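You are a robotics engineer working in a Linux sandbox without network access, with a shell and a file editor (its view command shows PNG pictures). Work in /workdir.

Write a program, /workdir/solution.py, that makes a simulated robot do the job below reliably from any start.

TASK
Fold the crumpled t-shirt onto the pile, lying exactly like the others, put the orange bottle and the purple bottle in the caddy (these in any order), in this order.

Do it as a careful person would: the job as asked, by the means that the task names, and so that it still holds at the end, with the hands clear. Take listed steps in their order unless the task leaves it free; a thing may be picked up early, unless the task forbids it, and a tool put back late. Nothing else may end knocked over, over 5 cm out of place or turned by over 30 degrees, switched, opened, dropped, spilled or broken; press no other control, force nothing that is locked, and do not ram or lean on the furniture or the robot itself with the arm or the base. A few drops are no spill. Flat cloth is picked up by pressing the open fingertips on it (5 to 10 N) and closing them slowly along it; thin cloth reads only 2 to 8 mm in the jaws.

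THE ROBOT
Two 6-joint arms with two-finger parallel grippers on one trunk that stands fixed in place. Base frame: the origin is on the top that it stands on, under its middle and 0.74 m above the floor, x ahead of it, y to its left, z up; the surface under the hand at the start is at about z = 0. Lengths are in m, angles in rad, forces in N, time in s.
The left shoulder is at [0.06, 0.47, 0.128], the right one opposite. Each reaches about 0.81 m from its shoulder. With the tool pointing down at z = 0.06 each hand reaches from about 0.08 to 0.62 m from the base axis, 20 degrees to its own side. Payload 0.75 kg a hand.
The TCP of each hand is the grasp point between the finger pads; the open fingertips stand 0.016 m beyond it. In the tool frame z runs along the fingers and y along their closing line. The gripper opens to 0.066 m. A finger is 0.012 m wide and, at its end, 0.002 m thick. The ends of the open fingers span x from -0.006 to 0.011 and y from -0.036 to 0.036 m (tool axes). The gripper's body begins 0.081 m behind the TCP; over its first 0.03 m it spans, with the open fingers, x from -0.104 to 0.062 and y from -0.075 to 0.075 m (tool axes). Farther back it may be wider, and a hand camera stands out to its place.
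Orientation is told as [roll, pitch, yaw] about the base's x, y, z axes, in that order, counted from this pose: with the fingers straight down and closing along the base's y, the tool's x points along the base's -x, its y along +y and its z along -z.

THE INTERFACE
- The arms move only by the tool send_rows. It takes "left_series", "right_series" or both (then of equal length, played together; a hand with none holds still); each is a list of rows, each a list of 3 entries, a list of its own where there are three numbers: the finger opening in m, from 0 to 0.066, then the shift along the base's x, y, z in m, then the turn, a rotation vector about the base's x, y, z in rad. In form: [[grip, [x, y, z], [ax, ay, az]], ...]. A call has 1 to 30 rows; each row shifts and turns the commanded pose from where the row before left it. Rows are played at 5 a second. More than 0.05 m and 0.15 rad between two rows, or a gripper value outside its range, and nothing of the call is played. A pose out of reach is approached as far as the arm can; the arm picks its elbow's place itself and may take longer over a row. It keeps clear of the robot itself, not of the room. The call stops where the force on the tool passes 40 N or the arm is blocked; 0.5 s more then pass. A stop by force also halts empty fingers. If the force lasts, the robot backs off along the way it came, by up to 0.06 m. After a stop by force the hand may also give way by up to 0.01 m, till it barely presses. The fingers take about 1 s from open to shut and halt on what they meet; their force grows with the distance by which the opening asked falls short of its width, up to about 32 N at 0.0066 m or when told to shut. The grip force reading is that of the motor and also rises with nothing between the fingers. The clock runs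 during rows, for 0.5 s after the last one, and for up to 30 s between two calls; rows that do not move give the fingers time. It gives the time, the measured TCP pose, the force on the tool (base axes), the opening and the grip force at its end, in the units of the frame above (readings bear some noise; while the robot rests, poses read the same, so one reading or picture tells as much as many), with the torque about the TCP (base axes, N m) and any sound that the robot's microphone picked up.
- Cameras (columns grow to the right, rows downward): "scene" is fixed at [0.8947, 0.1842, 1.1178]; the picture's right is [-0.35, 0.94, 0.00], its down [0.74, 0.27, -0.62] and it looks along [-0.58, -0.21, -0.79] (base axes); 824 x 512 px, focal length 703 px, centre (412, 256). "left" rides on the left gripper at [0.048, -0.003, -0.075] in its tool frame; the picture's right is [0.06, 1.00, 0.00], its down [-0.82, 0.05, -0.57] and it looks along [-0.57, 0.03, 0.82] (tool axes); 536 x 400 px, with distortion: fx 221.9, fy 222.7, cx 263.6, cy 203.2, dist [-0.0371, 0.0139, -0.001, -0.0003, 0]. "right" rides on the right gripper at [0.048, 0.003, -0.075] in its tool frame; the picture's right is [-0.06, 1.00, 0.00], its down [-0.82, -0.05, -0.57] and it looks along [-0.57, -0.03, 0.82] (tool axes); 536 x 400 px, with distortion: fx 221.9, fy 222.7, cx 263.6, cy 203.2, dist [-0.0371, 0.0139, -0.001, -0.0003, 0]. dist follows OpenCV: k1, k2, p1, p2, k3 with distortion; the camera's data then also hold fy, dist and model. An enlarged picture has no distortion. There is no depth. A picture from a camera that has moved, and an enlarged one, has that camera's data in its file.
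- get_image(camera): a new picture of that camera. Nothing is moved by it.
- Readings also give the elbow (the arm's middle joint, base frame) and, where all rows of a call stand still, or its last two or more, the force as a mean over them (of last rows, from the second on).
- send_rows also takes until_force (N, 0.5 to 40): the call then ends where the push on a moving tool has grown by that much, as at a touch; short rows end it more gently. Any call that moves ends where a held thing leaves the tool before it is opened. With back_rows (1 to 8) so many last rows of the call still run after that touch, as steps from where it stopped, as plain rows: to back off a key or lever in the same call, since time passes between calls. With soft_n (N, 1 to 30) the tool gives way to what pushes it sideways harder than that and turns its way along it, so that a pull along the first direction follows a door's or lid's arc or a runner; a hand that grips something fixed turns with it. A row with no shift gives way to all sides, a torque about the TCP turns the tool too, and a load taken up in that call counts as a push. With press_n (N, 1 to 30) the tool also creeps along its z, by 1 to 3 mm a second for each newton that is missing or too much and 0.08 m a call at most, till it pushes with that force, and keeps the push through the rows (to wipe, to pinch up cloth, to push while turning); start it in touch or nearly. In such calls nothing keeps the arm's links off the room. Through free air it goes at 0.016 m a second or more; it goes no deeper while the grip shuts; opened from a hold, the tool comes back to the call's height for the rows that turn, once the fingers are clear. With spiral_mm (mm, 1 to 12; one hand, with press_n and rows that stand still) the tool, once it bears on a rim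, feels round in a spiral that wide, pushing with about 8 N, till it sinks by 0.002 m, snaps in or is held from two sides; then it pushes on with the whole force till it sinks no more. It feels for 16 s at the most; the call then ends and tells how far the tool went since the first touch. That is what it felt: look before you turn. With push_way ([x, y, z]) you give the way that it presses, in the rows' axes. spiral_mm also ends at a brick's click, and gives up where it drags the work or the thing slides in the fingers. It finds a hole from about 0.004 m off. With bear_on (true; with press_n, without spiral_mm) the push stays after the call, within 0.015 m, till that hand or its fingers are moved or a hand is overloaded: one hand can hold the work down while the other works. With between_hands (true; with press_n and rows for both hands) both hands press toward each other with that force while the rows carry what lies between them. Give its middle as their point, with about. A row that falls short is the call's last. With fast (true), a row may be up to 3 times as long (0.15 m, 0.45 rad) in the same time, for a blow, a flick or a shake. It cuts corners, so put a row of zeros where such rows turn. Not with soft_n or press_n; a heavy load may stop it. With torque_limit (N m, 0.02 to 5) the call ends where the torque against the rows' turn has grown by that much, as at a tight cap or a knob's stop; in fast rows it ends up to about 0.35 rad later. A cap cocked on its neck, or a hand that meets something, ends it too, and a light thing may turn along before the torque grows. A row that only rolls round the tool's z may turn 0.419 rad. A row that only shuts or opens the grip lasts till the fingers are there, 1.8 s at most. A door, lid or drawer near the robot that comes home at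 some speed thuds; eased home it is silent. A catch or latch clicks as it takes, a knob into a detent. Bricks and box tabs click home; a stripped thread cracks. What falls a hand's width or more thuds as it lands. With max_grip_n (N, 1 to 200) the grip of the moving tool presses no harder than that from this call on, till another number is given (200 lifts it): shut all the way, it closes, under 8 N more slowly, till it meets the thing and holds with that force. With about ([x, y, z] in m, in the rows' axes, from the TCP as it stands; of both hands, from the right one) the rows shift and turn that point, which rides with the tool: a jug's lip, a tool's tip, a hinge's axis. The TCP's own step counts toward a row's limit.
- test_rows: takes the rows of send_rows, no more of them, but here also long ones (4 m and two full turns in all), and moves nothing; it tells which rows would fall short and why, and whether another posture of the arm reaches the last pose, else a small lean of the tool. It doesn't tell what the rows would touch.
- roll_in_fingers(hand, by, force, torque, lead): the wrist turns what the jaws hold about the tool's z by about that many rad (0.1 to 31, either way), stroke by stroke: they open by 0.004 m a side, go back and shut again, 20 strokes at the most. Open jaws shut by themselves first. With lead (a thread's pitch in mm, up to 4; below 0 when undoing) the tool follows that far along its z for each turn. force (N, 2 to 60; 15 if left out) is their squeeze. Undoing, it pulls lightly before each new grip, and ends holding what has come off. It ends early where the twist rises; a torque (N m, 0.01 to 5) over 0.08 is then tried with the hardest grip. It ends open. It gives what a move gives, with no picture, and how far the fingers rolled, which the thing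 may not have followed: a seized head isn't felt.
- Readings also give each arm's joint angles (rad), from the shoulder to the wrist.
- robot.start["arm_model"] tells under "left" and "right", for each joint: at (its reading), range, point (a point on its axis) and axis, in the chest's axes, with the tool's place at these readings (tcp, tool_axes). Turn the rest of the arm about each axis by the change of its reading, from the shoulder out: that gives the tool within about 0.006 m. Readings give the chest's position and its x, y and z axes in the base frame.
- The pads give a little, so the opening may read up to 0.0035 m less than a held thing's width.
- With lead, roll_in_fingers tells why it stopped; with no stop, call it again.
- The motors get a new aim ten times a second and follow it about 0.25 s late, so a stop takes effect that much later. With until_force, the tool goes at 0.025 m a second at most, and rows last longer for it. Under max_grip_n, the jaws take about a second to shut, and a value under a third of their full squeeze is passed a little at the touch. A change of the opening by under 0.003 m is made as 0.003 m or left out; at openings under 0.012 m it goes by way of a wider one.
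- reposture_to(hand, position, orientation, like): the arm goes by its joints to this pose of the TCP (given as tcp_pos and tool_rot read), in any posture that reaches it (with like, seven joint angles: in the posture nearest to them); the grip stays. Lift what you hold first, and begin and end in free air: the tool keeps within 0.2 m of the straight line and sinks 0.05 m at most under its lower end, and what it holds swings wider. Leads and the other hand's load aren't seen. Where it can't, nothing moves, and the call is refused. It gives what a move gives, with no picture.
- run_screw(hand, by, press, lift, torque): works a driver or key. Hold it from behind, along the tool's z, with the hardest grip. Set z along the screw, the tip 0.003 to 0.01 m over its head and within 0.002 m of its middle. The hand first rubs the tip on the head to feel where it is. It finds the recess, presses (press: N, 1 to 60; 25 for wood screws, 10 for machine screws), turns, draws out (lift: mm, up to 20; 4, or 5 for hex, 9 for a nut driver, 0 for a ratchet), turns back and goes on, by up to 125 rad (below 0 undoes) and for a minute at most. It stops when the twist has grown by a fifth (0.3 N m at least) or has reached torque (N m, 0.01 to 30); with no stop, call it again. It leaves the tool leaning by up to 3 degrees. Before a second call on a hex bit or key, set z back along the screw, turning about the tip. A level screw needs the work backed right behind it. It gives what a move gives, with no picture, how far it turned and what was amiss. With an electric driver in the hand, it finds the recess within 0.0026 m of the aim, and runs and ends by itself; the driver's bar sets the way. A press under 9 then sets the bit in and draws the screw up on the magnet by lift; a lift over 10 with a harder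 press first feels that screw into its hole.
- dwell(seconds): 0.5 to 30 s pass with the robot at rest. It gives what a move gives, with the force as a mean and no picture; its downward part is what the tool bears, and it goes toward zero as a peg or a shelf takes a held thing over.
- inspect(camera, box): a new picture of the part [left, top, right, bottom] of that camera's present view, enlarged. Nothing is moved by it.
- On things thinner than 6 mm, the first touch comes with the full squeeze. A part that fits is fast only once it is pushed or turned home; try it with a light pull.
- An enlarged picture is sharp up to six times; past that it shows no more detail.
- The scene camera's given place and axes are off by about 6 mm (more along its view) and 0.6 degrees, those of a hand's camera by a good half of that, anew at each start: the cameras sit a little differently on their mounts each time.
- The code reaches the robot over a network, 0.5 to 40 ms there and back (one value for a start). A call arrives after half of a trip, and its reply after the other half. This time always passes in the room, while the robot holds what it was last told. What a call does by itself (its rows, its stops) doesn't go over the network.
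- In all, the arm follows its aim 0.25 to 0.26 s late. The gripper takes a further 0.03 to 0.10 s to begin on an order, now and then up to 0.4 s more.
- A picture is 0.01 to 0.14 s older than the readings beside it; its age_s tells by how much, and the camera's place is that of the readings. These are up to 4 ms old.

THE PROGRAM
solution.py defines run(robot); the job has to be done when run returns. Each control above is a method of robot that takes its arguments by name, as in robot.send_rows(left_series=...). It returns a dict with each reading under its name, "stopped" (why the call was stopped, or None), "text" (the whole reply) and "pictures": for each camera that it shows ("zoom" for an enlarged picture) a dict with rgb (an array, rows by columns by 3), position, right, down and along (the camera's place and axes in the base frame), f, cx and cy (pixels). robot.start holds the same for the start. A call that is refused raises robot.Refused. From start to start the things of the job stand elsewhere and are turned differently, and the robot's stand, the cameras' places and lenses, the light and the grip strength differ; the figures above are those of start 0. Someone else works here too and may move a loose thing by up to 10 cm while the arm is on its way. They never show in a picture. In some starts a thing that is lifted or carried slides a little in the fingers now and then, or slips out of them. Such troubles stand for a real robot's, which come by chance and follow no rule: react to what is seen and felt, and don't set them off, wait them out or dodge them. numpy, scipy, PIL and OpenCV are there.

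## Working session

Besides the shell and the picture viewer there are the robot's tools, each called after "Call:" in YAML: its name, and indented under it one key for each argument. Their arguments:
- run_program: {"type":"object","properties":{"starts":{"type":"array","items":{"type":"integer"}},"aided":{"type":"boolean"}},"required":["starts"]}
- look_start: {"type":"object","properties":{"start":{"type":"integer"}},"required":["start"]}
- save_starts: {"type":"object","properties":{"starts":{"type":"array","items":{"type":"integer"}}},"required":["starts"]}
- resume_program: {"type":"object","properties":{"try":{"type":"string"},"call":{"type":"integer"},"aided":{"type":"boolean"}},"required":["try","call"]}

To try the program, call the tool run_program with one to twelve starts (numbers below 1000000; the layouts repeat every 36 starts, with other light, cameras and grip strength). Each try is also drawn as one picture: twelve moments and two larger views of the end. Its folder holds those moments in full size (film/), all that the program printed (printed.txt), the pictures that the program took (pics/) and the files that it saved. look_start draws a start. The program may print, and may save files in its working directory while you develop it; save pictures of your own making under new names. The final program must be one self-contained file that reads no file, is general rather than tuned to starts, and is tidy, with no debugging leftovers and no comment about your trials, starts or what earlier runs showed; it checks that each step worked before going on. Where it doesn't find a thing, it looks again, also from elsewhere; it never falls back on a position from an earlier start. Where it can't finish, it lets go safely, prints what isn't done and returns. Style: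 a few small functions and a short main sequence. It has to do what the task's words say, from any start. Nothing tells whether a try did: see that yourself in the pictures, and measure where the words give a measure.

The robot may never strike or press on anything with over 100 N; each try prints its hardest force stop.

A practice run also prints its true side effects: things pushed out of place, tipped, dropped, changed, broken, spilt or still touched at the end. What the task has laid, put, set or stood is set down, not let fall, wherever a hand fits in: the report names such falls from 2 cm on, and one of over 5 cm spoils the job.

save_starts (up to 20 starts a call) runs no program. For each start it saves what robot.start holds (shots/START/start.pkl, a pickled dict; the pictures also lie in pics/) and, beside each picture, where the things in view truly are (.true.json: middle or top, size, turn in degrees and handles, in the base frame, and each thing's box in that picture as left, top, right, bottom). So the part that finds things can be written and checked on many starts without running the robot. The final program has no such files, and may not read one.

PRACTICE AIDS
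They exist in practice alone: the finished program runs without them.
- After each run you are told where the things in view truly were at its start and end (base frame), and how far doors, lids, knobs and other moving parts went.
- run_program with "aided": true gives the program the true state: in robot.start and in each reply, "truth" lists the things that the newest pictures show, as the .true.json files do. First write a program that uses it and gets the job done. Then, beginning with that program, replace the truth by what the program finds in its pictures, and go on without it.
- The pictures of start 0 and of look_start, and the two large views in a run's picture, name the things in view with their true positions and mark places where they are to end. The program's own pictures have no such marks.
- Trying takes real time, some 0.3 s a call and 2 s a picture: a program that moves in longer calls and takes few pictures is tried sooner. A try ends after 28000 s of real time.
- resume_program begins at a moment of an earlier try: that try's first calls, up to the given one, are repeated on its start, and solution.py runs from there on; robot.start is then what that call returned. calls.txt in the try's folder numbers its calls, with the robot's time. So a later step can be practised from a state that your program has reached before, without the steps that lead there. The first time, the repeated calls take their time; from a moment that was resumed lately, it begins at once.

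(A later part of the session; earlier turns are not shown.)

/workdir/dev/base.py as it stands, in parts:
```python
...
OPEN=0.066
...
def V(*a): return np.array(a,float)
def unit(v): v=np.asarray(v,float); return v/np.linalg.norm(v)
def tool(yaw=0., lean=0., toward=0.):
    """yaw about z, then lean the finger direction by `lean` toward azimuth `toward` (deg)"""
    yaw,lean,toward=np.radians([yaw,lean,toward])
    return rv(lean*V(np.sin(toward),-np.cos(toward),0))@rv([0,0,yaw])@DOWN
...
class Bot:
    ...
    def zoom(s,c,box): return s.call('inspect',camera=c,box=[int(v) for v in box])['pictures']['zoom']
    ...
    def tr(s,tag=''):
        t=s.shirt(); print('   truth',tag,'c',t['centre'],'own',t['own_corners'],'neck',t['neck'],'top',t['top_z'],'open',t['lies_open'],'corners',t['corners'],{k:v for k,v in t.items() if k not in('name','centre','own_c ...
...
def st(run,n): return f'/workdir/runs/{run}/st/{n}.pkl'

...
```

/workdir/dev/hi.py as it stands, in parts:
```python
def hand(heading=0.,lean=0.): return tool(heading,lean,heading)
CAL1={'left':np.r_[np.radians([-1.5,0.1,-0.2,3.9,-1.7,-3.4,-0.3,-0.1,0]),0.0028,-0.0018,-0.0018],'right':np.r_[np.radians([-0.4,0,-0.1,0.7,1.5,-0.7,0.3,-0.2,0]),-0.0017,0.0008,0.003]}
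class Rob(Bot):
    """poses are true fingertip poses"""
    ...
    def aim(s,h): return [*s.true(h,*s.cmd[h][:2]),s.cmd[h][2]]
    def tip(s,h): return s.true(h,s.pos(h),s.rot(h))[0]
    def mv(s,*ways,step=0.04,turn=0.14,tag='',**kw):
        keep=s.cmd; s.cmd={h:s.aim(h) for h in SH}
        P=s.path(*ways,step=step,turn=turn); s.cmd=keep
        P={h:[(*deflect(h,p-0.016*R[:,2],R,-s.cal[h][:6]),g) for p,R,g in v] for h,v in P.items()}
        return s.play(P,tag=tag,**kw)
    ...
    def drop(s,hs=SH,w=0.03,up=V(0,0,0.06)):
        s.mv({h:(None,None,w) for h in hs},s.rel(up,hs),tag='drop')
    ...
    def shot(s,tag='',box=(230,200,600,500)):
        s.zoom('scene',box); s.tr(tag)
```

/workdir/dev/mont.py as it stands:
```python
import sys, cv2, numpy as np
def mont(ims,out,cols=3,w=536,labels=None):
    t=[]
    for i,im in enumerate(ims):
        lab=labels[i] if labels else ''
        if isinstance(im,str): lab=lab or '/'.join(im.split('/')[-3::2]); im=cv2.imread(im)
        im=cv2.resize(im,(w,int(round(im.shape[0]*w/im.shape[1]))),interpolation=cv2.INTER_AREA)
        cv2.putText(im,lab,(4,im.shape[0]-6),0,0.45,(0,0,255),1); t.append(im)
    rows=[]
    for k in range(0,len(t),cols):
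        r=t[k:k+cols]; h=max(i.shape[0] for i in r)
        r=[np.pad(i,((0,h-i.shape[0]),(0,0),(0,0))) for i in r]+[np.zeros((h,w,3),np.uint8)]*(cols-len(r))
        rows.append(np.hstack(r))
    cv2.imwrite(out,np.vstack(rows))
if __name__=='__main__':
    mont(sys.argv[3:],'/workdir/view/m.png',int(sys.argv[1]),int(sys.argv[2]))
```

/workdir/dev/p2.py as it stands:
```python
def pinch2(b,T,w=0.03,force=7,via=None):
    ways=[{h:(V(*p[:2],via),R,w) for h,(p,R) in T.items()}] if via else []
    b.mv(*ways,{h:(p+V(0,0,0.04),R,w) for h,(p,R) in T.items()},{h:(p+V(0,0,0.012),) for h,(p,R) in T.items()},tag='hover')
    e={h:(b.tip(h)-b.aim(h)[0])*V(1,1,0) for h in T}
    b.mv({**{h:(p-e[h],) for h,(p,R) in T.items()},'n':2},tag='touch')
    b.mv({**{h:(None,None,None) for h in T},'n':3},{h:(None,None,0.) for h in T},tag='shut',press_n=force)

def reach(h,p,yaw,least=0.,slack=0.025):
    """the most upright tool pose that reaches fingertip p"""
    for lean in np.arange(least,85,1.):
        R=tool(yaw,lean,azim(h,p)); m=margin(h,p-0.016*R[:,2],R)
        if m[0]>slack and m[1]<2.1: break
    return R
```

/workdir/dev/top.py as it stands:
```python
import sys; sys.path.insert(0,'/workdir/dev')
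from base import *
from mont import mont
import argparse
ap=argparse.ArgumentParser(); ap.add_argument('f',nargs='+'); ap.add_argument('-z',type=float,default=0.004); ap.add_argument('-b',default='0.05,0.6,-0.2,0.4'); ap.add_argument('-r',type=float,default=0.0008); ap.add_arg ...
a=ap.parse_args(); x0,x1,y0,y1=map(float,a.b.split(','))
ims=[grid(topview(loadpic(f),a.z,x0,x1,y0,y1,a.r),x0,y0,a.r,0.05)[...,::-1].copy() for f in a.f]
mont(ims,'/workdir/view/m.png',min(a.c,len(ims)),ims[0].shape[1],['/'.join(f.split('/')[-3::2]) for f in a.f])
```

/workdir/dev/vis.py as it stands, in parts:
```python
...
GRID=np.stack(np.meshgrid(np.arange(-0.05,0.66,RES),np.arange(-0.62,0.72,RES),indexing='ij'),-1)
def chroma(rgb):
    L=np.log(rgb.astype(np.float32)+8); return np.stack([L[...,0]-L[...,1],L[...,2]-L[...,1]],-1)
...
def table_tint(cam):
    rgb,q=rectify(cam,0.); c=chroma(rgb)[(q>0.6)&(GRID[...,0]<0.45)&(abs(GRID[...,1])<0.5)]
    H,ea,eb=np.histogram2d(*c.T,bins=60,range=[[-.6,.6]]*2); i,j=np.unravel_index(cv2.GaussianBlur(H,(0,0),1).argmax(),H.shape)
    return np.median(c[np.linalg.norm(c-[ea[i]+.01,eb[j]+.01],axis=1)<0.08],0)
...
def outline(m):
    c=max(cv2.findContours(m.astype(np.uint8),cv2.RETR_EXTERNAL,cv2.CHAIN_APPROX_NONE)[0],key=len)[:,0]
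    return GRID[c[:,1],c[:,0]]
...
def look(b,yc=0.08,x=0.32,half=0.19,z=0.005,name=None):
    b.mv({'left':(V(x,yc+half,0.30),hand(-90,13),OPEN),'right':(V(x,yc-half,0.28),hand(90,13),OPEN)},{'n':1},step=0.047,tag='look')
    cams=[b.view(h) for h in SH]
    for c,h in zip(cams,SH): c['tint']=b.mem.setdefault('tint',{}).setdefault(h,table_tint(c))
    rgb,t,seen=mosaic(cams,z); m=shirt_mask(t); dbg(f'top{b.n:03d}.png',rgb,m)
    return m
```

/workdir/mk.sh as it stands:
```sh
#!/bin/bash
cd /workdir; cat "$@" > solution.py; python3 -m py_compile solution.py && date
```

Call:
resume_program:
  try: "012_start1"
  call: 28
  aided: true

```text
start 1: the program ran to its end; ended at 62 s after 18 calls; force stops 0; side effects: none; picture: runs/016_start1/film.png
truly, at the start (base frame, m): painting t-shirt middle [0.272, 0.044, 0.032], its own corners (two of the hem, then the upper outer ends) [[0.349, 0.064, 0.001], [0.279, 0.042, 0.001], [0.205, 0.133, 0.001], [0.341, -0.021, 0.001]], the middle of its top edge [0.185, 0.051, 0.005], 20% lying open; orange bottle middle [0.444, -0.199, 0.044], turned 108.0 degrees; paint caddy top [0.286, -0.271, 0.004], turned -86.0 degrees; purple bottle middle [0.389, -0.338, 0.044], turned -79.0 degrees; folded t-shirt middle [0.35, 0.497, 0.039], turned 80.0 degrees; folded t-shirt middle [0.342, 0.503, 0.018], turned 79.0 degrees; shirt board middle [0.345, 0.495, 0.004], turned 79.0 degrees; caddy middle [0.286, -0.271, 0.02], turned -86.0 degrees
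truly, at the end (base frame, m): painting t-shirt middle [0.308, 0.074, 0.006], its own corners (two of the hem, then the upper outer ends) [[0.094, 0.011, 0.019], [0.109, 0.155, 0.015], [0.399, 0.238, 0.001], [0.374, -0.135, 0.01]], the middle of its top edge [0.507, 0.07, 0.002], 82% lying open; orange bottle middle [0.444, -0.199, 0.044], turned 108.0 degrees; paint caddy top [0.286, -0.271, 0.004], turned -86.0 degrees; purple bottle middle [0.389, -0.338, 0.044], turned -79.0 degrees; caddy middle [0.286, -0.271, 0.02], turned -86.0 degrees; folded t-shirt middle [0.35, 0.497, 0.039], turned 80.0 degrees; folded t-shirt middle [0.342, 0.503, 0.018], turned 79.0 degrees; shirt board middle [0.345, 0.495, 0.004], turned 79.0 degrees
2] g0.0392 
[30] touch t=36.9 w=13 | l [129 225   7] e[-1  0  3] F[-1  0  2] g0.0389 | r [137 -55   6] e[-3 -1  2] F[0 2 2] g0.0392 
[31] shut t=38.8 w=27 | l [130 221   3] e[ 0 -3 -1] F[ 0 -2 11] g0.0029 | r [138 -51   3] e[-2  2 -1] F[ 0  1 10] g0.0032 
[32] lift t=43.8 w=57 | l [528 221 432] e[-2 -4 -8] F[ 0 -1  1] g0.0029 | r [527 -52 428] e[ -3   3 -12] F[-1 -1  0] g0.0029 
   truth  c [0.541, 0.071, 0.245] own [[0.519, -0.044, 0.413], [0.521, 0.219, 0.427], [0.507, 0.233, 0.108], [0.59, -0.118, 0.158]] neck [0.538, 0.067, 0.054] top 0.448 open 0.15 corners [[0.597, -0.133, 0.164], [0.54, 0.262, 0.114], [0.493, 0.23, 0.112], [0.558, -0.121, 0.147]] {}
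[34] lay t=47.0 w=79 | l [301 224 180] e[  1  -1 -10] F[ 4 -4  0] g0.0029 | r [298 -52 185] e[-2  3 -5] F[1 1 1] g0.0029 
   truth  c [0.398, 0.071, 0.049] own [[0.282, -0.052, 0.182], [0.292, 0.223, 0.178], [0.466, 0.227, 0.001], [0.418, -0.122, 0.009]] neck [0.576, 0.063, 0.002] top 0.204 open 0.59 corners [[0.514, 0.246, 0.004], [0.286, 0.222, 0.178], [0.277, -0.051, 0.193], [0.483, -0.095, 0.005]] {}
[36] lay t=49.3 w=96 | l [109 224  11] e[-1 -1 -1] F[ 0 -2  2] g0.0029 | r [109 -56   9] e[-2 -1 -3] F[1 3 2] g0.0029 
   truth  c [0.315, 0.072, 0.005] own [[0.092, -0.055, 0.007], [0.101, 0.223, 0.008], [0.407, 0.238, 0.001], [0.401, -0.142, 0.01]] neck [0.512, 0.072, 0.002] top 0.028 open 0.91 corners [[0.483, 0.204, 0.002], [0.094, 0.222, 0.008], [0.087, -0.054, 0.018], [0.404, -0.159, 0.009]] {}
[38] fold t=51.3 w=109 | l [111 147  10] e[ 0  7 -5] F[-1  4  2] g0.0029 | r [109 -56   7] e[-1 -1 -5] F[1 1 2] g0.0029 
[39] drop t=52.9 w=118 | l [110 145  62] e[  0   5 -13] F[ 1  0 -3] g0.0295 | r [109 -56   7] e[-1 -1 -5] F[0 0 2] g0.0029 
[40]  t=54.6 w=133 | l [200 329 145] e[ 0 -1 -5] F[ 2 -1  0] g0.0295 | r [109 -57   7] e[-2 -2 -5] F[0 1 2] g0.0029 
[41] fold t=56.5 w=161 | l [199 330 145] e[-1  0 -5] F[ 2 -2  0] g0.0295 | r [111  24   7] e[ 1 -6 -8] F[ 0 -6  2] g0.0029 
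[42] drop t=58.7 w=187 | l [199 330 145] e[-1  0 -5] F[ 1 -2  0] g0.0295 | r [111  24  51] e[  1  -6 -24] F[ 1  0 -3] g0.0299 
[43] look t=61.8 w=195 | l [319 271 292] e[-1  1 -8] F[-3  2 -3] g0.0659 | r [ 319 -111  270] e[ -1  -1 -10] F[-2 -4 -3] g0.0659 
   truth  c [0.308, 0.074, 0.006] own [[0.094, 0.011, 0.019], [0.109, 0.155, 0.015], [0.399, 0.238, 0.001], [0.374, -0.135, 0.01]] neck [0.507, 0.07, 0.002] top 0.038 open 0.82 corners [[0.521, 0.12, 0.002], [0.365, 0.286, 0.007], [0.096, -0.008, 0.013], [0.38, -0.151, 0.01]] {}
```

```bash
cd /workdir; R=$(ls -d runs/* | tail -1); cat $R/printed.txt | grep '^\[' | cut -c1-250; python3 dev/mont.py 2 760 $(ls $R/pics/*scene.png | tail -2); cp view/m.png view/m0.png; python3 dev/top.py $(ls $R/pics/*zoom.png | tail -2); python3 dev/mont.py 1 1400 view/m0.png view/m.png
```

```text
[29] hover t=36.0 w=5 | l [130 225  21] e[-1  0  5] F[0 0 1] g0.0389 | r [137 -56  18] e[-2 -1  2] F[0 2 2] g0.0392 
[30] touch t=36.9 w=13 | l [129 225   7] e[-1  0  3] F[-1  0  2] g0.0389 | r [137 -55   6] e[-3 -1  2] F[0 2 2] g0.0392 
[31] shut t=38.8 w=27 | l [130 221   3] e[ 0 -3 -1] F[ 0 -2 11] g0.0029 | r [138 -51   3] e[-2  2 -1] F[ 0  1 10] g0.0032 
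[32] lift t=43.8 w=57 | l [528 221 432] e[-2 -4 -8] F[ 0 -1  1] g0.0029 | r [527 -52 428] e[ -3   3 -12] F[-1 -1  0] g0.0029 
[34] lay t=47.0 w=79 | l [301 224 180] e[  1  -1 -10] F[ 4 -4  0] g0.0029 | r [298 -52 185] e[-2  3 -5] F[1 1 1] g0.0029 
[36] lay t=49.3 w=96 | l [109 224  11] e[-1 -1 -1] F[ 0 -2  2] g0.0029 | r [109 -56   9] e[-2 -1 -3] F[1 3 2] g0.0029 
[38] fold t=51.3 w=109 | l [111 147  10] e[ 0  7 -5] F[-1  4  2] g0.0029 | r [109 -56   7] e[-1 -1 -5] F[1 1 2] g0.0029 
[39] drop t=52.9 w=118 | l [110 145  62] e[  0   5 -13] F[ 1  0 -3] g0.0295 | r [109 -56   7] e[-1 -1 -5] F[0 0 2] g0.0029 
[40]  t=54.6 w=133 | l [200 329 145] e[ 0 -1 -5] F[ 2 -1  0] g0.0295 | r [109 -57   7] e[-2 -2 -5] F[0 1 2] g0.0029 
[41] fold t=56.5 w=161 | l [199 330 145] e[-1  0 -5] F[ 2 -2  0] g0.0295 | r [111  24   7] e[ 1 -6 -8] F[ 0 -6  2] g0.0029 
[42] drop t=58.7 w=187 | l [199 330 145] e[-1  0 -5] F[ 1 -2  0] g0.0295 | r [111  24  51] e[  1  -6 -24] F[ 1  0 -3] g0.0299 
[43] look t=61.8 w=195 | l [319 271 292] e[-1  1 -8] F[-3  2 -3] g0.0659 | r [ 319 -111  270] e[ -1  -1 -10] F[-2 -4 -3] g0.0659 
```

View /workdir/view/m.png

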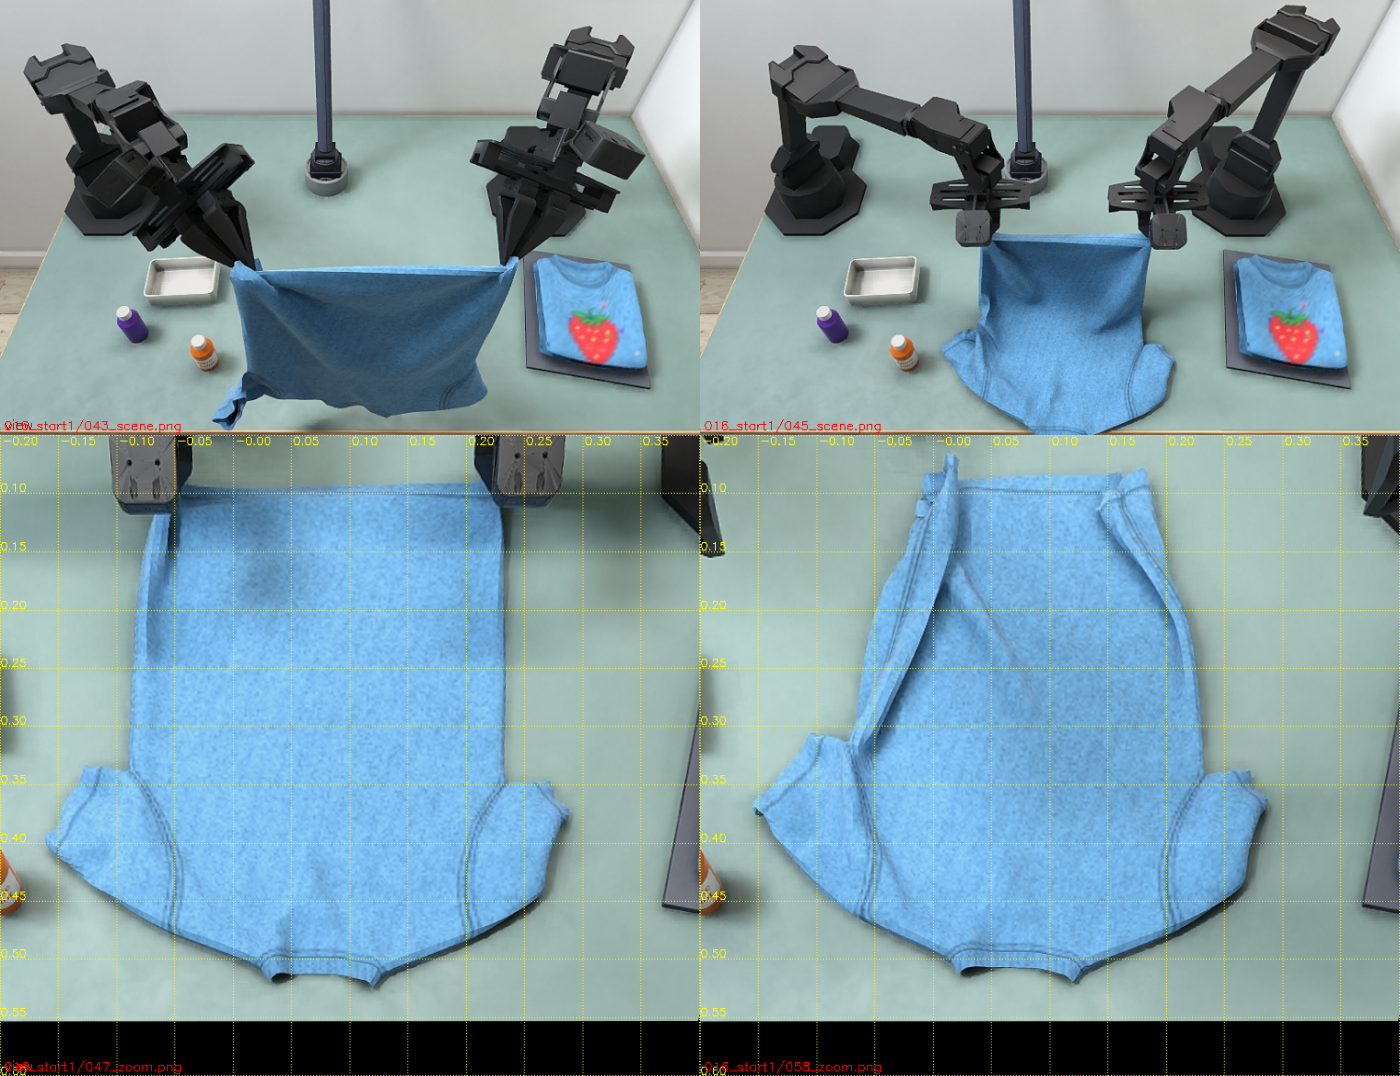

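```bash
cd /workdir; cat >> dev/p2.py <<'E'
def arc(h,p0,p1,yaw,rise=0.9,n=6,least=0):
    p0,p1=V(*p0),V(*p1); r=np.linalg.norm((p1-p0)[:2])/2; out=[]
    for a in np.linspace(0,np.pi,n+1)[1:]:
        p=p0+(p1-p0)*(1-np.cos(a))/2+V(0,0,rise*r*np.sin(a)); out.append((p,reach(h,p+V(0,0,0.03),yaw,least*a/np.pi)))
    return out
def fold(b,A,**kw):
    return b.mv(*[dict(zip(A,w)) for w in zip(*A.values())],step=0.025,tag='fold',**kw)
E
cat > dev/e12.py <<'E'
def run(robot):
    b=Rob(robot,st('016_start1',36),CAL1)
    b.drop(up=V(0,0,0.08)); look(b)
    L,R=V(0.40,0.265,0.004),V(0.375,-0.135,0.003)
    pinch2(b,{'left':(L,hand(0,0)),'right':(R,hand(0,0))},w=0.04,via=0.12)
    fold(b,{'left':arc('left',L,(0.40,0.068,0.018),0)})
    b.drop(['left'],up=V(0,0,0.08)); b.mv({'left':(V(0.2,0.3,0.12),hand(0,0))}); b.shot()
    fold(b,{'right':arc('right',R,(0.375,0.082,0.022),0)})
    b.drop(['right'],up=V(0,0,0.08)); look(b); b.shot()
    L,R=V(0.112,0.214,0.004),V(0.108,-0.05,0.004)
    pinch2(b,{'left':(L,hand(0,0)),'right':(R,hand(0,0))},w=0.035,via=0.12)
    fold(b,{'left':arc('left',L,(0.115,0.115,0.016),0,least=25),'right':arc('right',R,(0.112,0.025,0.016),0,least=25)})
    b.drop(up=V(0,0,0.08)); look(b); b.shot()
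E
cat > show.sh <<'E'
#!/bin/bash
# show.sh n [cols] : log and rectified last n zooms of the last run
cd /workdir; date; R=$(ls -d runs/* | tail -1); grep '^\[' $R/printed.txt | cut -c1-260; python3 dev/top.py $(ls $R/pics/*zoom.png | tail -$1) -c ${2:-3} -r 0.0011 ${3}
E
chmod +x show.sh; ./mk.sh dev/base.py dev/hi.py dev/vis.py dev/p2.py dev/e12.py
```

```text
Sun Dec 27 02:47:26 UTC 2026
```

Call:
resume_program:
  try: "016_start1"
  call: 36
  aided: true

```text
start 1: the program ran to its end; ended at 91 s after 26 calls; force stops 0; side effects: none; picture: runs/017_start1/film.png
truly, at the start (base frame, m): painting t-shirt middle [0.272, 0.044, 0.032], its own corners (two of the hem, then the upper outer ends) [[0.349, 0.064, 0.001], [0.279, 0.042, 0.001], [0.205, 0.133, 0.001], [0.341, -0.021, 0.001]], the middle of its top edge [0.185, 0.051, 0.005], 20% lying open; orange bottle middle [0.444, -0.199, 0.044], turned 108.0 degrees; paint caddy top [0.286, -0.271, 0.004], turned -86.0 degrees; purple bottle middle [0.389, -0.338, 0.044], turned -79.0 degrees; folded t-shirt middle [0.35, 0.497, 0.039], turned 80.0 degrees; folded t-shirt middle [0.342, 0.503, 0.018], turned 79.0 degrees; shirt board middle [0.345, 0.495, 0.004], turned 79.0 degrees; caddy middle [0.286, -0.271, 0.02], turned -86.0 degrees
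truly, at the end (base frame, m): painting t-shirt middle [0.32, 0.067, 0.009], its own corners (two of the hem, then the upper outer ends) [[0.121, -0.021, 0.017], [0.104, 0.157, 0.015], [0.404, 0.092, 0.023], [0.379, 0.054, 0.034]], the middle of its top edge [0.512, 0.078, 0.002], 53% lying open; orange bottle middle [0.444, -0.199, 0.044], turned 108.0 degrees; paint caddy top [0.286, -0.271, 0.004], turned -86.0 degrees; purple bottle middle [0.389, -0.338, 0.044], turned -79.0 degrees; caddy middle [0.286, -0.271, 0.02], turned -86.0 degrees; folded t-shirt middle [0.35, 0.497, 0.039], turned 80.0 degrees; folded t-shirt middle [0.342, 0.503, 0.018], turned 79.0 degrees; shirt board middle [0.345, 0.495, 0.004], turned 79.0 degrees
] F[-4 -4 11] g0.0392 
[43] shut t=61.3 w=44 | l [401 262   5] e[-2 -3  0] F[ 0 -2  7] g0.004 | r [ 375 -134    3] e[-4  0  0] F[-3 -2  9] g0.0029 
[44] fold t=64.6 w=72 | l [397  73  11] e[-3  5 -7] F[-4  4  2] g0.004 | r [ 375 -133    3] e[-4  0  0] F[-3 -2  9] g0.0029 
[45] drop t=66.2 w=88 | l [398  71  76] e[ -2   3 -22] F[ 1  0 -1] g0.0299 | r [ 375 -133    3] e[-4  0  0] F[-3 -2  8] g0.0029 
[46]  t=68.3 w=103 | l [202 298 117] e[ 1 -1 -4] F[ 2 -2  0] g0.0299 | r [ 375 -133    3] e[-4  0  0] F[-3 -3  8] g0.0029 
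   truth  c [0.32, 0.045, 0.007] own [[0.095, -0.058, 0.002], [0.108, 0.17, 0.018], [0.402, 0.096, 0.022], [0.396, -0.142, 0.012]] neck [0.51, 0.076, 0.002] top 0.044 open 0.73 corners [[0.499, 0.163, 0.008], [0.115, 0.197, 0.012], [0.091, -0.06, 0.012], [0.412, -0.149, 0.01]] {}
[48] fold t=72.3 w=134 | l [200 299 116] e[ 0 -1 -4] F[ 1 -2  0] g0.0299 | r [372  76  11] e[ -3  -6 -10] F[-4 -7  2] g0.0029 
[49] drop t=73.8 w=145 | l [200 299 116] e[ 0 -1 -4] F[ 3 -3 -1] g0.0299 | r [372  79  75] e[ -3  -2 -27] F[-2 -2 -2] g0.0299 
[50] look t=77.0 w=153 | l [318 270 294] e[-1  0 -6] F[-3  2 -3] g0.0659 | r [ 320 -107  261] e[  0   3 -19] F[ 1  1 -2] g0.0659 
   truth  c [0.321, 0.068, 0.009] own [[0.131, -0.063, 0.005], [0.108, 0.169, 0.018], [0.404, 0.092, 0.023], [0.38, 0.054, 0.034]] neck [0.512, 0.078, 0.002] top 0.041 open 0.55 corners [[0.491, -0.013, 0.018], [0.499, 0.163, 0.009], [0.115, 0.195, 0.013], [0.113, -0.052, 0.008]] {}
[54] hover t=80.8 w=160 | l [111 214  17] e[-1  0  1] F[ 0 -1  1] g0.0346 | r [109 -50  14] e[ 1  0 -2] F[0 1 1] g0.0342 
[55] touch t=81.8 w=166 | l [111 214   4] e[-2  0  0] F[-1 -1  3] g0.0346 | r [108 -50   2] e[ 0 -1 -2] F[0 0 4] g0.0342 
[56] shut t=83.5 w=175 | l [111 213   2] e[-1  0 -2] F[-1 -1  4] g0.0 | r [108 -47   2] e[ 0  2 -2] F[ 1  2 10] g0.0014 
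[57] fold t=85.6 w=189 | l [114 117  14] e[-1  2 -2] F[ 0 -1  2] g0.0 | r [113  24  10] e[ 1 -1 -6] F[1 1 3] g0.0011 
[58] drop t=87.2 w=199 | l [114 121  83] e[ -1   6 -13] F[ 0  0 -2] g0.0299 | r [113  19  71] e[  0  -5 -25] F[ 0  0 -3] g0.0302 
[59] look t=90.3 w=207 | l [316 270 293] e[-3  0 -7] F[-3  1 -3] g0.0634 | r [ 317 -112  269] e[ -2  -2 -11] F[-4 -5 -4] g0.0659 
   truth  c [0.32, 0.067, 0.009] own [[0.121, -0.021, 0.017], [0.104, 0.157, 0.015], [0.404, 0.092, 0.023], [0.379, 0.054, 0.034]] neck [0.512, 0.078, 0.002] top 0.043 open 0.53 corners [[0.491, -0.013, 0.018], [0.499, 0.163, 0.009], [0.112, 0.186, 0.011], [0.121, -0.03, 0.005]] {}
```

```bash
cd /workdir; ./show.sh 3
```

```text
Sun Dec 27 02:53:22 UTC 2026
[37] drop t=50.9 w=10 | l [109 230  82] e[ -1   4 -10] F[ 0  0 -3] g0.0295 | r [108 -61  73] e[ -2  -5 -19] F[ 0  0 -2] g0.0299 
[38] look t=54.0 w=13 | l [318 270 292] e[-1  0 -7] F[-4  1 -3] g0.0659 | r [ 319 -111  270] e[ -1  -1 -11] F[-4 -4 -4] g0.0659 
[41] hover t=57.8 w=21 | l [398 265  13] e[-2  0 -3] F[0 0 1] g0.0392 | r [ 371 -136   10] e[-4 -1 -5] F[2 0 1] g0.0392 
[42] touch t=58.8 w=27 | l [401 263   4] e[-1 -2  0] F[-2  0 10] g0.0392 | r [ 374 -135    2] e[-5 -1 -1] F[-4 -4 11] g0.0392 
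[43] shut t=61.3 w=44 | l [401 262   5] e[-2 -3  0] F[ 0 -2  7] g0.004 | r [ 375 -134    3] e[-4  0  0] F[-3 -2  9] g0.0029 
[44] fold t=64.6 w=72 | l [397  73  11] e[-3  5 -7] F[-4  4  2] g0.004 | r [ 375 -133    3] e[-4  0  0] F[-3 -2  9] g0.0029 
[45] drop t=66.2 w=88 | l [398  71  76] e[ -2   3 -22] F[ 1  0 -1] g0.0299 | r [ 375 -133    3] e[-4  0  0] F[-3 -2  8] g0.0029 
[46]  t=68.3 w=103 | l [202 298 117] e[ 1 -1 -4] F[ 2 -2  0] g0.0299 | r [ 375 -133    3] e[-4  0  0] F[-3 -3  8] g0.0029 
[48] fold t=72.3 w=134 | l [200 299 116] e[ 0 -1 -4] F[ 1 -2  0] g0.0299 | r [372  76  11] e[ -3  -6 -10] F[-4 -7  2] g0.0029 
[49] drop t=73.8 w=145 | l [200 299 116] e[ 0 -1 -4] F[ 3 -3 -1] g0.0299 | r [372  79  75] e[ -3  -2 -27] F[-2 -2 -2] g0.0299 
[50] look t=77.0 w=153 | l [318 270 294] e[-1  0 -6] F[-3  2 -3] g0.0659 | r [ 320 -107  261] e[  0   3 -19] F[ 1  1 -2] g0.0659 
[54] hover t=80.8 w=160 | l [111 214  17] e[-1  0  1] F[ 0 -1  1] g0.0346 | r [109 -50  14] e[ 1  0 -2] F[0 1 1] g0.0342 
[55] touch t=81.8 w=166 | l [111 214   4] e[-2  0  0] F[-1 -1  3] g0.0346 | r [108 -50   2] e[ 0 -1 -2] F[0 0 4] g0.0342 
[56] shut t=83.5 w=175 | l [111 213   2] e[-1  0 -2] F[-1 -1  4] g0.0 | r [108 -47   2] e[ 0  2 -2] F[ 1  2 10] g0.0014 
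[57] fold t=85.6 w=189 | l [114 117  14] e[-1  2 -2] F[ 0 -1  2] g0.0 | r [113  24  10] e[ 1 -1 -6] F[1 1 3] g0.0011 
[58] drop t=87.2 w=199 | l [114 121  83] e[ -1   6 -13] F[ 0  0 -2] g0.0299 | r [113  19  71] e[  0  -5 -25] F[ 0  0 -3] g0.0302 
[59] look t=90.3 w=207 | l [316 270 293] e[-3  0 -7] F[-3  1 -3] g0.0634 | r [ 317 -112  269] e[ -2  -2 -11] F[-4 -5 -4] g0.0659 
```

View /workdir/view/m.png

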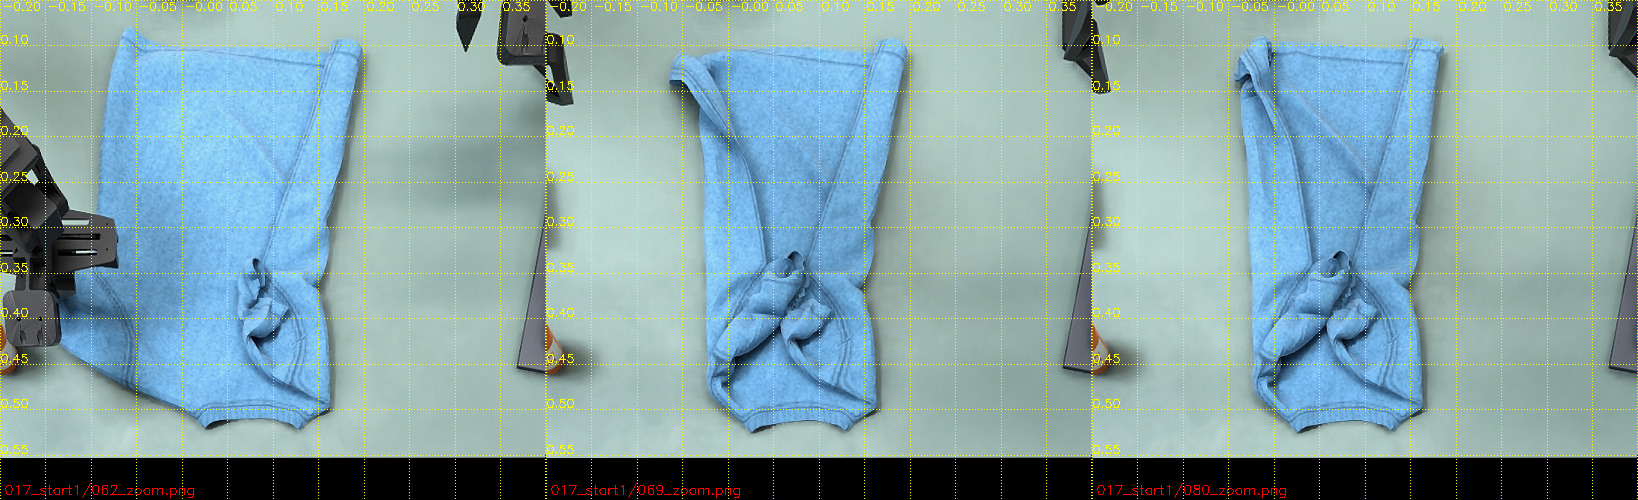

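```bash
cd /workdir; cat > dev/e13.py <<'E'
def transfer(b,m,w=0.06,bite=0.012,Lh=0.215):
    o=outline(m); yc=(np.percentile(o[:,1],5)+np.percentile(o[:,1],95))/2; mid=o[abs(o[:,1]-yc)<0.03]; x0=np.percentile(mid[:,0],20)
    print('[ package',x0,o[:,0].max(),yc,np.percentile(o[:,1],[5,95]))
    b.mv({'right':(V(0.25,-0.2,0.2),hand(30,0))},step=0.047)
    pinch2(b,{'left':(V(x0+bite,yc,0.008),hand(-90,0))},w=w,via=0.12)
    c=V(0.35,0.497,0.05); a=-10; u=V(np.cos(np.radians(a)),np.sin(np.radians(a)),0); end=c+u*0.105
    b.mv({'left':(V(x0+0.03,yc,0.08),)},{'left':(V(x0+0.1,yc,0.2),)},{'left':(V(x0+0.12,yc+0.02,0.31),)},step=0.03,tag='lift'); b.zoom('scene',(300,150,670,450))
    b.mv({'left':(end-u*(Lh+0.01)+V(0,0,Lh+0.04),hand(-90+a,0))},{'n':3},step=0.03,tag='carry'); b.zoom('scene',(500,150,820,450))
    b.mv(*[{'left':(end-u*Lh*s+V(0,0,Lh*z+0.004),tool(-90+a,l,a+180))} for s,z,l in((0.97,0.93,0),(0.7,0.68,5),(0.4,0.42,12),(0.15,0.2,20),(0,0.04,25))],step=0.025,tag='lay'); b.zoom('scene',(500,150,820,450))
    b.mv({'left':(None,None,0.05)},{'left':(b.aim('left')[0]+u*0.03+V(0,0,0.03),)},{'left':(b.aim('left')[0]+u*0.03+V(0,0,0.08),)},tag='drop')
    b.mv({'left':(V(0.3,0.49,0.3),hand(0,0),OPEN)},step=0.047); b.zoom('left',(150,0,390,200)); b.zoom('scene',(600,260,800,470)); b.tr()
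def run(robot):
    b=Rob(robot,st('017_start1',62),CAL1)
    L,R=V(0.118,0.172,0.006),V(0.128,-0.02,0.006)
    pinch2(b,{'left':(L,hand(0,0)),'right':(R,hand(0,0))},w=0.045,via=0.12)
    fold(b,{'left':arc('left',L,(0.455,0.162,0.03),0,n=8),'right':arc('right',R,(0.45,-0.018,0.03),0,n=8)})
    b.drop(up=V(0.01,0,0.08),w=0.04); m=look(b,x=0.36,half=0.15); b.shot()
    transfer(b,m)
E
./mk.sh dev/base.py dev/hi.py dev/vis.py dev/p2.py dev/e13.py; tail -3 runs/017_start1/calls.txt | cut -c1-200; ls runs/017_start1/st | tail -40 | tr '\n' ' '
```

```text
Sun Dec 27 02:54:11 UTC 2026
60 90.3 s get_image
61 90.4 s get_image
62 90.6 s inspect
37.pkl 38.pkl 39.pkl 40.pkl 41.pkl 42.pkl 43.pkl 44.pkl 45.pkl 46.pkl 47.pkl 48.pkl 49.pkl 50.pkl 51.pkl 52.pkl 53.pkl 54.pkl 55.pkl 56.pkl 57.pkl 58.pkl 59.pkl 60.pkl 61.pkl 62.pkl view39_left.pkl view40_right.pkl view51_left.pkl view52_right.pkl view60_left.pkl view61_right.pkl 
```

Call:
resume_program:
  try: "017_start1"
  call: 62
  aided: true

```text
start 1: the program crashed; ended at 112 s after 9 calls; force stops 0; side effects: none; picture: runs/018_start1/film.png
truly, at the start (base frame, m): painting t-shirt middle [0.272, 0.044, 0.032], its own corners (two of the hem, then the upper outer ends) [[0.349, 0.064, 0.001], [0.279, 0.042, 0.001], [0.205, 0.133, 0.001], [0.341, -0.021, 0.001]], the middle of its top edge [0.185, 0.051, 0.005], 20% lying open; orange bottle middle [0.444, -0.199, 0.044], turned 108.0 degrees; paint caddy top [0.286, -0.271, 0.004], turned -86.0 degrees; purple bottle middle [0.389, -0.338, 0.044], turned -79.0 degrees; folded t-shirt middle [0.35, 0.497, 0.039], turned 80.0 degrees; folded t-shirt middle [0.342, 0.503, 0.018], turned 79.0 degrees; shirt board middle [0.345, 0.495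, 0.004], turned 79.0 degrees; caddy middle [0.286, -0.271, 0.02], turned -86.0 degrees
truly, at the end (base frame, m): painting t-shirt middle [0.41, 0.066, 0.016], its own corners (two of the hem, then the upper outer ends) [[0.46, -0.057, 0.028], [0.449, 0.147, 0.042], [0.408, 0.093, 0.018], [0.385, 0.057, 0.032]], the middle of its top edge [0.513, 0.077, 0.002], 26% lying open; orange bottle middle [0.444, -0.199, 0.044], turned 108.0 degrees; paint caddy top [0.286, -0.271, 0.004], turned -86.0 degrees; purple bottle middle [0.389, -0.338, 0.044], turned -79.0 degrees; caddy middle [0.286, -0.271, 0.02], turned -86.0 degrees; folded t-shirt middle [0.35, 0.497, 0.039], turned 80.0 degrees; folded t-shirt middle [0.342, 0.503, 0.018], turned 79.0 degrees; shirt board middle [0.345, 0.495, 0.004], turned 79.0 degrees
[63] hover t=94.1 w=4 | l [117 173  17] e[-1  1 -1] F[0 0 1] g0.045 | r [128 -21  13] e[-1 -1 -5] F[0 2 2] g0.045 
[64] touch t=95.1 w=11 | l [117 171   5] e[-2  0 -1] F[-1  0  7] g0.0446 | r [128 -19   3] e[-1  0 -3] F[0 1 6] g0.0446 
[65] shut t=101.2 w=72 | l [118 169   5] e[-1 -2 -1] F[ 0 -2  8] g0.0068 | r [128 -16   2] e[-1  3 -4] F[0 4 9] g0.0032 
[66] fold t=106.5 w=112 | l [451 160  25] e[-4 -2 -5] F[ 0 -1  2] g0.004 | r [443 -20  16] e[ -7  -1 -14] F[-6 -6  2] g0.0029 
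[67] drop t=108.4 w=125 | l [460 164  86] e[ -5   2 -23] F[ 1  0 -2] g0.04 | r [456 -19  93] e[ -4  -1 -17] F[-7 -8 -1] g0.04 
[68] look t=111.5 w=135 | l [360 229 285] e[  1  -1 -15] F[-1  0 -2] g0.0634 | r [363 -69 252] e[  4   1 -28] F[ 1  0 -3] g0.0641 
   truth  c [0.41, 0.066, 0.016] own [[0.46, -0.057, 0.028], [0.449, 0.147, 0.042], [0.408, 0.093, 0.018], [0.385, 0.057, 0.032]] neck [0.513, 0.077, 0.002] top 0.056 open 0.26 corners [[0.497, -0.034, 0.036], [0.5, 0.161, 0.01], [0.324, 0.155, 0.023], [0.342, -0.03, 0.017]] {}
Traceback (most recent call last):
  File "solution.py", line 260, in run
    transfer(b,m)
    ~~~~~~~~^^^^^
  File "solution.py", line 244, in transfer
    o=outline(m); yc=(np.percentile(o[:,1],5)+np.percentile(o[:,1],95))/2; mid=o[abs(o[:,1]-yc)<0.03]; x0=np.percentile(mid[:,0],20)
  File "solution.py", line 206, in outline
    c=max(cv2.findContours(m.astype(np.uint8),cv2.RETR_EXTERNAL,cv2.CHAIN_APPROX_NONE)[0],key=len)[:,0]
      ~~~^^^^^^^^^^^^^^^^^^^^^^^^^^^^^^^^^^^^^^^^^^^^^^^^^^^^^^^^^^^^^^^^^^^^^^^^^^^^^^^^^^^^^^^^^
ValueError: max() iterable argument is empty
```

```bash
cd /workdir; R=$(ls -d runs/* | tail -1); cat $R/printed.txt | grep '^\[' | cut -c1-250; python3 dev/mont.py 3 520 $(ls $R/pics/*zoom.png | tail -6)
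```

```text
[63] hover t=94.1 w=4 | l [117 173  17] e[-1  1 -1] F[0 0 1] g0.045 | r [128 -21  13] e[-1 -1 -5] F[0 2 2] g0.045 
[64] touch t=95.1 w=11 | l [117 171   5] e[-2  0 -1] F[-1  0  7] g0.0446 | r [128 -19   3] e[-1  0 -3] F[0 1 6] g0.0446 
[65] shut t=101.2 w=72 | l [118 169   5] e[-1 -2 -1] F[ 0 -2  8] g0.0068 | r [128 -16   2] e[-1  3 -4] F[0 4 9] g0.0032 
[66] fold t=106.5 w=112 | l [451 160  25] e[-4 -2 -5] F[ 0 -1  2] g0.004 | r [443 -20  16] e[ -7  -1 -14] F[-6 -6  2] g0.0029 
[67] drop t=108.4 w=125 | l [460 164  86] e[ -5   2 -23] F[ 1  0 -2] g0.04 | r [456 -19  93] e[ -4  -1 -17] F[-7 -8 -1] g0.04 
[68] look t=111.5 w=135 | l [360 229 285] e[  1  -1 -15] F[-1  0 -2] g0.0634 | r [363 -69 252] e[  4   1 -28] F[ 1  0 -3] g0.0641 
```

View /workdir/view/m.png

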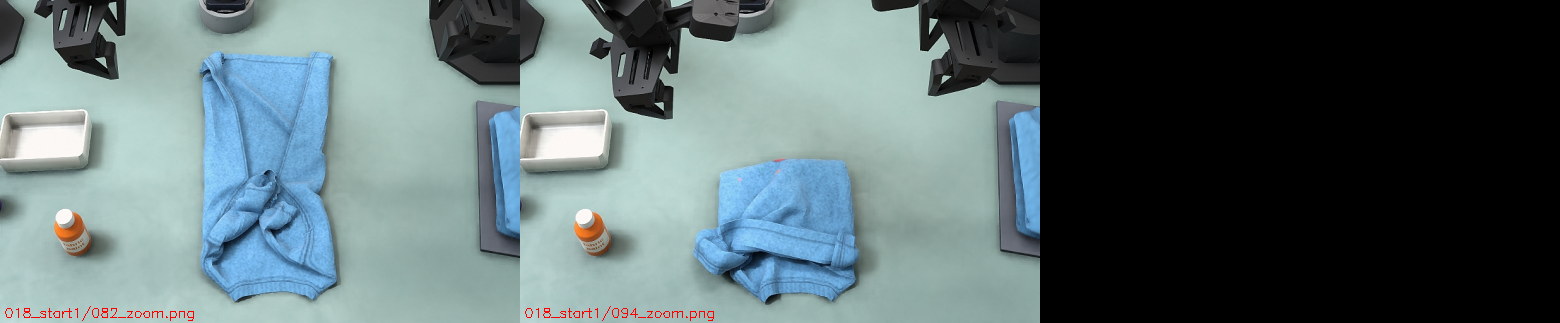

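```bash
cd /workdir; python3 - <<'E'
s=open('dev/vis.py').read()
s=s.replace("c=chroma(rgb)[(q>0.6)&(GRID[...,0]<0.45)&(abs(GRID[...,1])<0.5)]","c=chroma(rgb)[(q>0.6)&(GRID[...,0]<0.45)&(abs(GRID[...,1])<0.5)]; c=c[c[:,1]-c[:,0]<0.42]")
s=s.replace("b.mem.setdefault('tint',{}).setdefault(h,table_tint(c))","table_tint(c)")
open('dev/vis.py','w').write(s)
E
cat >> dev/p2.py <<'E'
def fold2(b,F,sweep=0.04,w=0.02,rise=0.9,n=6,shot=False):
    """F: hand->(end xyz, yaw); carries from where the hand is, lowers, opens and strokes on"""
    P0={h:b.tip(h) for h in F}; up=V(0,0,0.012)
    fold(b,{h:arc(h,P0[h],V(*p)+up,yaw,rise,n) for h,(p,yaw) in F.items()})
    e={h:(b.tip(h)-b.aim(h)[0])*V(0,0,1) for h in F}; d={h:unit((V(*F[h][0])-P0[h])*V(1,1,0)) for h in F}
    end={h:V(*F[h][0])-e[h] for h in F}
    b.mv({h:(end[h],) for h in F},{h:(None,None,w) for h in F},tag='open')
    if shot: b.shot()
    b.mv({h:(end[h]+d[h]*sweep,reach(h,end[h]+d[h]*sweep+V(0,0,0.03),F[h][1])) for h in F},step=0.012,tag='sweep')
    b.mv({h:(end[h]+d[h]*sweep+V(0,0,0.08),reach(h,end[h]+d[h]*sweep+V(0,0,0.08),F[h][1])) for h in F},tag='up')
E
cat > dev/e14.py <<'E'
def run(robot):
    b=Rob(robot,st('016_start1',36),CAL1)
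    b.drop(up=V(0,0,0.08))
    b.mv({'right':(V(0.3,-0.14,0.13),hand(0,0))},step=0.047)
    L,R=V(0.108,-0.055,0.004),V(0.392,-0.147,0.003)
    pinch2(b,{'left':(L,hand(0,0)),'right':(R,hand(0,0))},w=0.03,via=0.12)
    fold2(b,{'left':((0.108,0.01,0.012),0),'right':((0.392,0.086,0.014),0)})
    b.mv({'left':(V(0.25,0.25,0.15),hand(0,0)),'right':(V(0.25,-0.2,0.15),hand(0,0))},step=0.047); b.shot()
    L=V(0.378,0.275,0.004)
    pinch2(b,{'left':(L,hand(0,0))},w=0.03,via=0.12)
    fold2(b,{'left':((0.398,0.066,0.02),0)})
    b.mv({'left':(V(0.25,0.35,0.15),hand(0,0))},step=0.047); b.shot()
E
./mk.sh dev/base.py dev/hi.py dev/vis.py dev/p2.py dev/e14.py
```

```text
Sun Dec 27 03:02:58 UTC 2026
```

Call:
resume_program:
  try: "016_start1"
  call: 36
  aided: true

```text
start 1: the program ran to its end; ended at 82 s after 20 calls; force stops 0; side effects: none; picture: runs/019_start1/film.png
truly, at the start (base frame, m): painting t-shirt middle [0.272, 0.044, 0.032], its own corners (two of the hem, then the upper outer ends) [[0.349, 0.064, 0.001], [0.279, 0.042, 0.001], [0.205, 0.133, 0.001], [0.341, -0.021, 0.001]], the middle of its top edge [0.185, 0.051, 0.005], 20% lying open; orange bottle middle [0.444, -0.199, 0.044], turned 108.0 degrees; paint caddy top [0.286, -0.271, 0.004], turned -86.0 degrees; purple bottle middle [0.389, -0.338, 0.044], turned -79.0 degrees; folded t-shirt middle [0.35, 0.497, 0.039], turned 80.0 degrees; folded t-shirt middle [0.342, 0.503, 0.018], turned 79.0 degrees; shirt board middle [0.345, 0.495, 0.004], turned 79.0 degrees; caddy middle [0.286, -0.271, 0.02], turned -86.0 degrees
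truly, at the end (base frame, m): painting t-shirt middle [0.321, 0.071, 0.009], its own corners (two of the hem, then the upper outer ends) [[0.088, 0.038, 0.022], [0.146, 0.206, 0.017], [0.384, 0.095, 0.023], [0.41, 0.06, 0.007]], the middle of its top edge [0.51, 0.074, 0.002], 52% lying open; orange bottle middle [0.444, -0.199, 0.044], turned 108.0 degrees; paint caddy top [0.286, -0.271, 0.004], turned -86.0 degrees; purple bottle middle [0.389, -0.338, 0.044], turned -79.0 degrees; caddy middle [0.286, -0.271, 0.02], turned -86.0 degrees; folded t-shirt middle [0.35, 0.497, 0.039], turned 80.0 degrees; folded t-shirt middle [0.342, 0.503, 0.018], turned 79.0 degrees; shirt board middle [0.345, 0.495, 0.004], turned 79.0 degrees
F[ 0 -1  2] g0.0295 | r [ 390 -148   10] e[-2 -1 -5] F[0 0 2] g0.0299 
[40] touch t=56.1 w=25 | l [109 -55   4] e[2 0 0] F[ 0  0 10] g0.0299 | r [ 392 -146    3] e[-3 -1  0] F[-3 -3 11] g0.0295 
[41] shut t=57.8 w=40 | l [109 -55   4] e[2 0 0] F[0 3 7] g0.0029 | r [ 391 -146    4] e[-3  0  1] F[-4 -3  6] g0.0018 
[42] fold t=62.0 w=78 | l [106  13  14] e[ -2   2 -10] F[ 1 -5  0] g0.0025 | r [389  79  15] e[ -3  -7 -11] F[-4 -7  0] g0.0018 
[43] open t=63.1 w=87 | l [107  12  12] e[ -1   2 -10] F[ 1 -4 -1] g0.0194 | r [389  81  16] e[-3 -5 -9] F[-3 -5  0] g0.0198 
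[44] sweep t=64.4 w=101 | l [105  53  12] e[ -2   2 -10] F[ 1 -5 -1] g0.0194 | r [391 118  13] e[ -1  -7 -12] F[-4 -9  1] g0.0198 
[45] up t=65.4 w=109 | l [106  55  88] e[ -2   4 -14] F[-1 -1 -3] g0.0194 | r [392 121  72] e[  0  -5 -33] F[ 1 -1 -3] g0.0198 
[46]  t=67.5 w=114 | l [250 248 147] e[ 0 -2 -3] F[ 2 -3  0] g0.0194 | r [ 250 -197  144] e[-1  3 -6] F[2 4 1] g0.0198 
   truth  c [0.314, 0.095, 0.006] own [[0.088, 0.04, 0.019], [0.097, 0.224, 0.002], [0.404, 0.237, 0.001], [0.408, 0.079, 0.014]] neck [0.51, 0.069, 0.002] top 0.038 open 0.73 corners [[0.448, 0.258, 0.009], [0.097, 0.224, 0.002], [0.091, 0.018, 0.002], [0.49, -0.024, 0.006]] {}
[48] hover t=69.5 w=119 | l [377 275  17] e[-2  0  1] F[0 0 1] g0.0302 | r [ 249 -199  144] e[-1  1 -6] F[3 4 0] g0.0198 
[49] touch t=70.4 w=124 | l [378 275   5] e[-2  0  1] F[0 0 2] g0.0302 | r [ 249 -199  144] e[-1  1 -6] F[ 2  4 -1] g0.0198 
[50] shut t=72.6 w=139 | l [379 272   4] e[-1 -3 -1] F[ 1 -2  8] g0.0018 | r [ 249 -200  143] e[-2  1 -7] F[2 4 0] g0.0198 
[51] fold t=76.3 w=157 | l [395  71  25] e[-3  5 -7] F[-4  5  1] g0.0018 | r [ 248 -200  143] e[-2  0 -7] F[3 2 0] g0.0198 
[52] open t=77.6 w=163 | l [396  69  19] e[-2  3 -7] F[-4  5  0] g0.0198 | r [ 248 -200  143] e[-2  0 -7] F[2 2 0] g0.0198 
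[53] sweep t=79.0 w=169 | l [399  30  19] e[-3  4 -8] F[-4  6  0] g0.0198 | r [ 248 -200  143] e[-2  0 -7] F[2 2 0] g0.0198 
[54] up t=80.1 w=174 | l [401  29  84] e[  0   2 -22] F[ 6 -8  1] g0.0198 | r [ 248 -201  143] e[-2  0 -7] F[1 2 0] g0.0198 
[55]  t=82.3 w=178 | l [249 349 148] e[-2  0 -2] F[ 1 -2  0] g0.0198 | r [ 248 -201  143] e[-2  0 -7] F[ 2  3 -1] g0.0198 
   truth  c [0.321, 0.071, 0.009] own [[0.088, 0.038, 0.022], [0.146, 0.206, 0.017], [0.384, 0.095, 0.023], [0.41, 0.06, 0.007]] neck [0.51, 0.074, 0.002] top 0.04 open 0.52 corners [[0.501, 0.162, 0.005], [0.152, 0.222, 0.007], [0.092, 0.018, 0.002], [0.485, -0.025, 0.012]] {}
```

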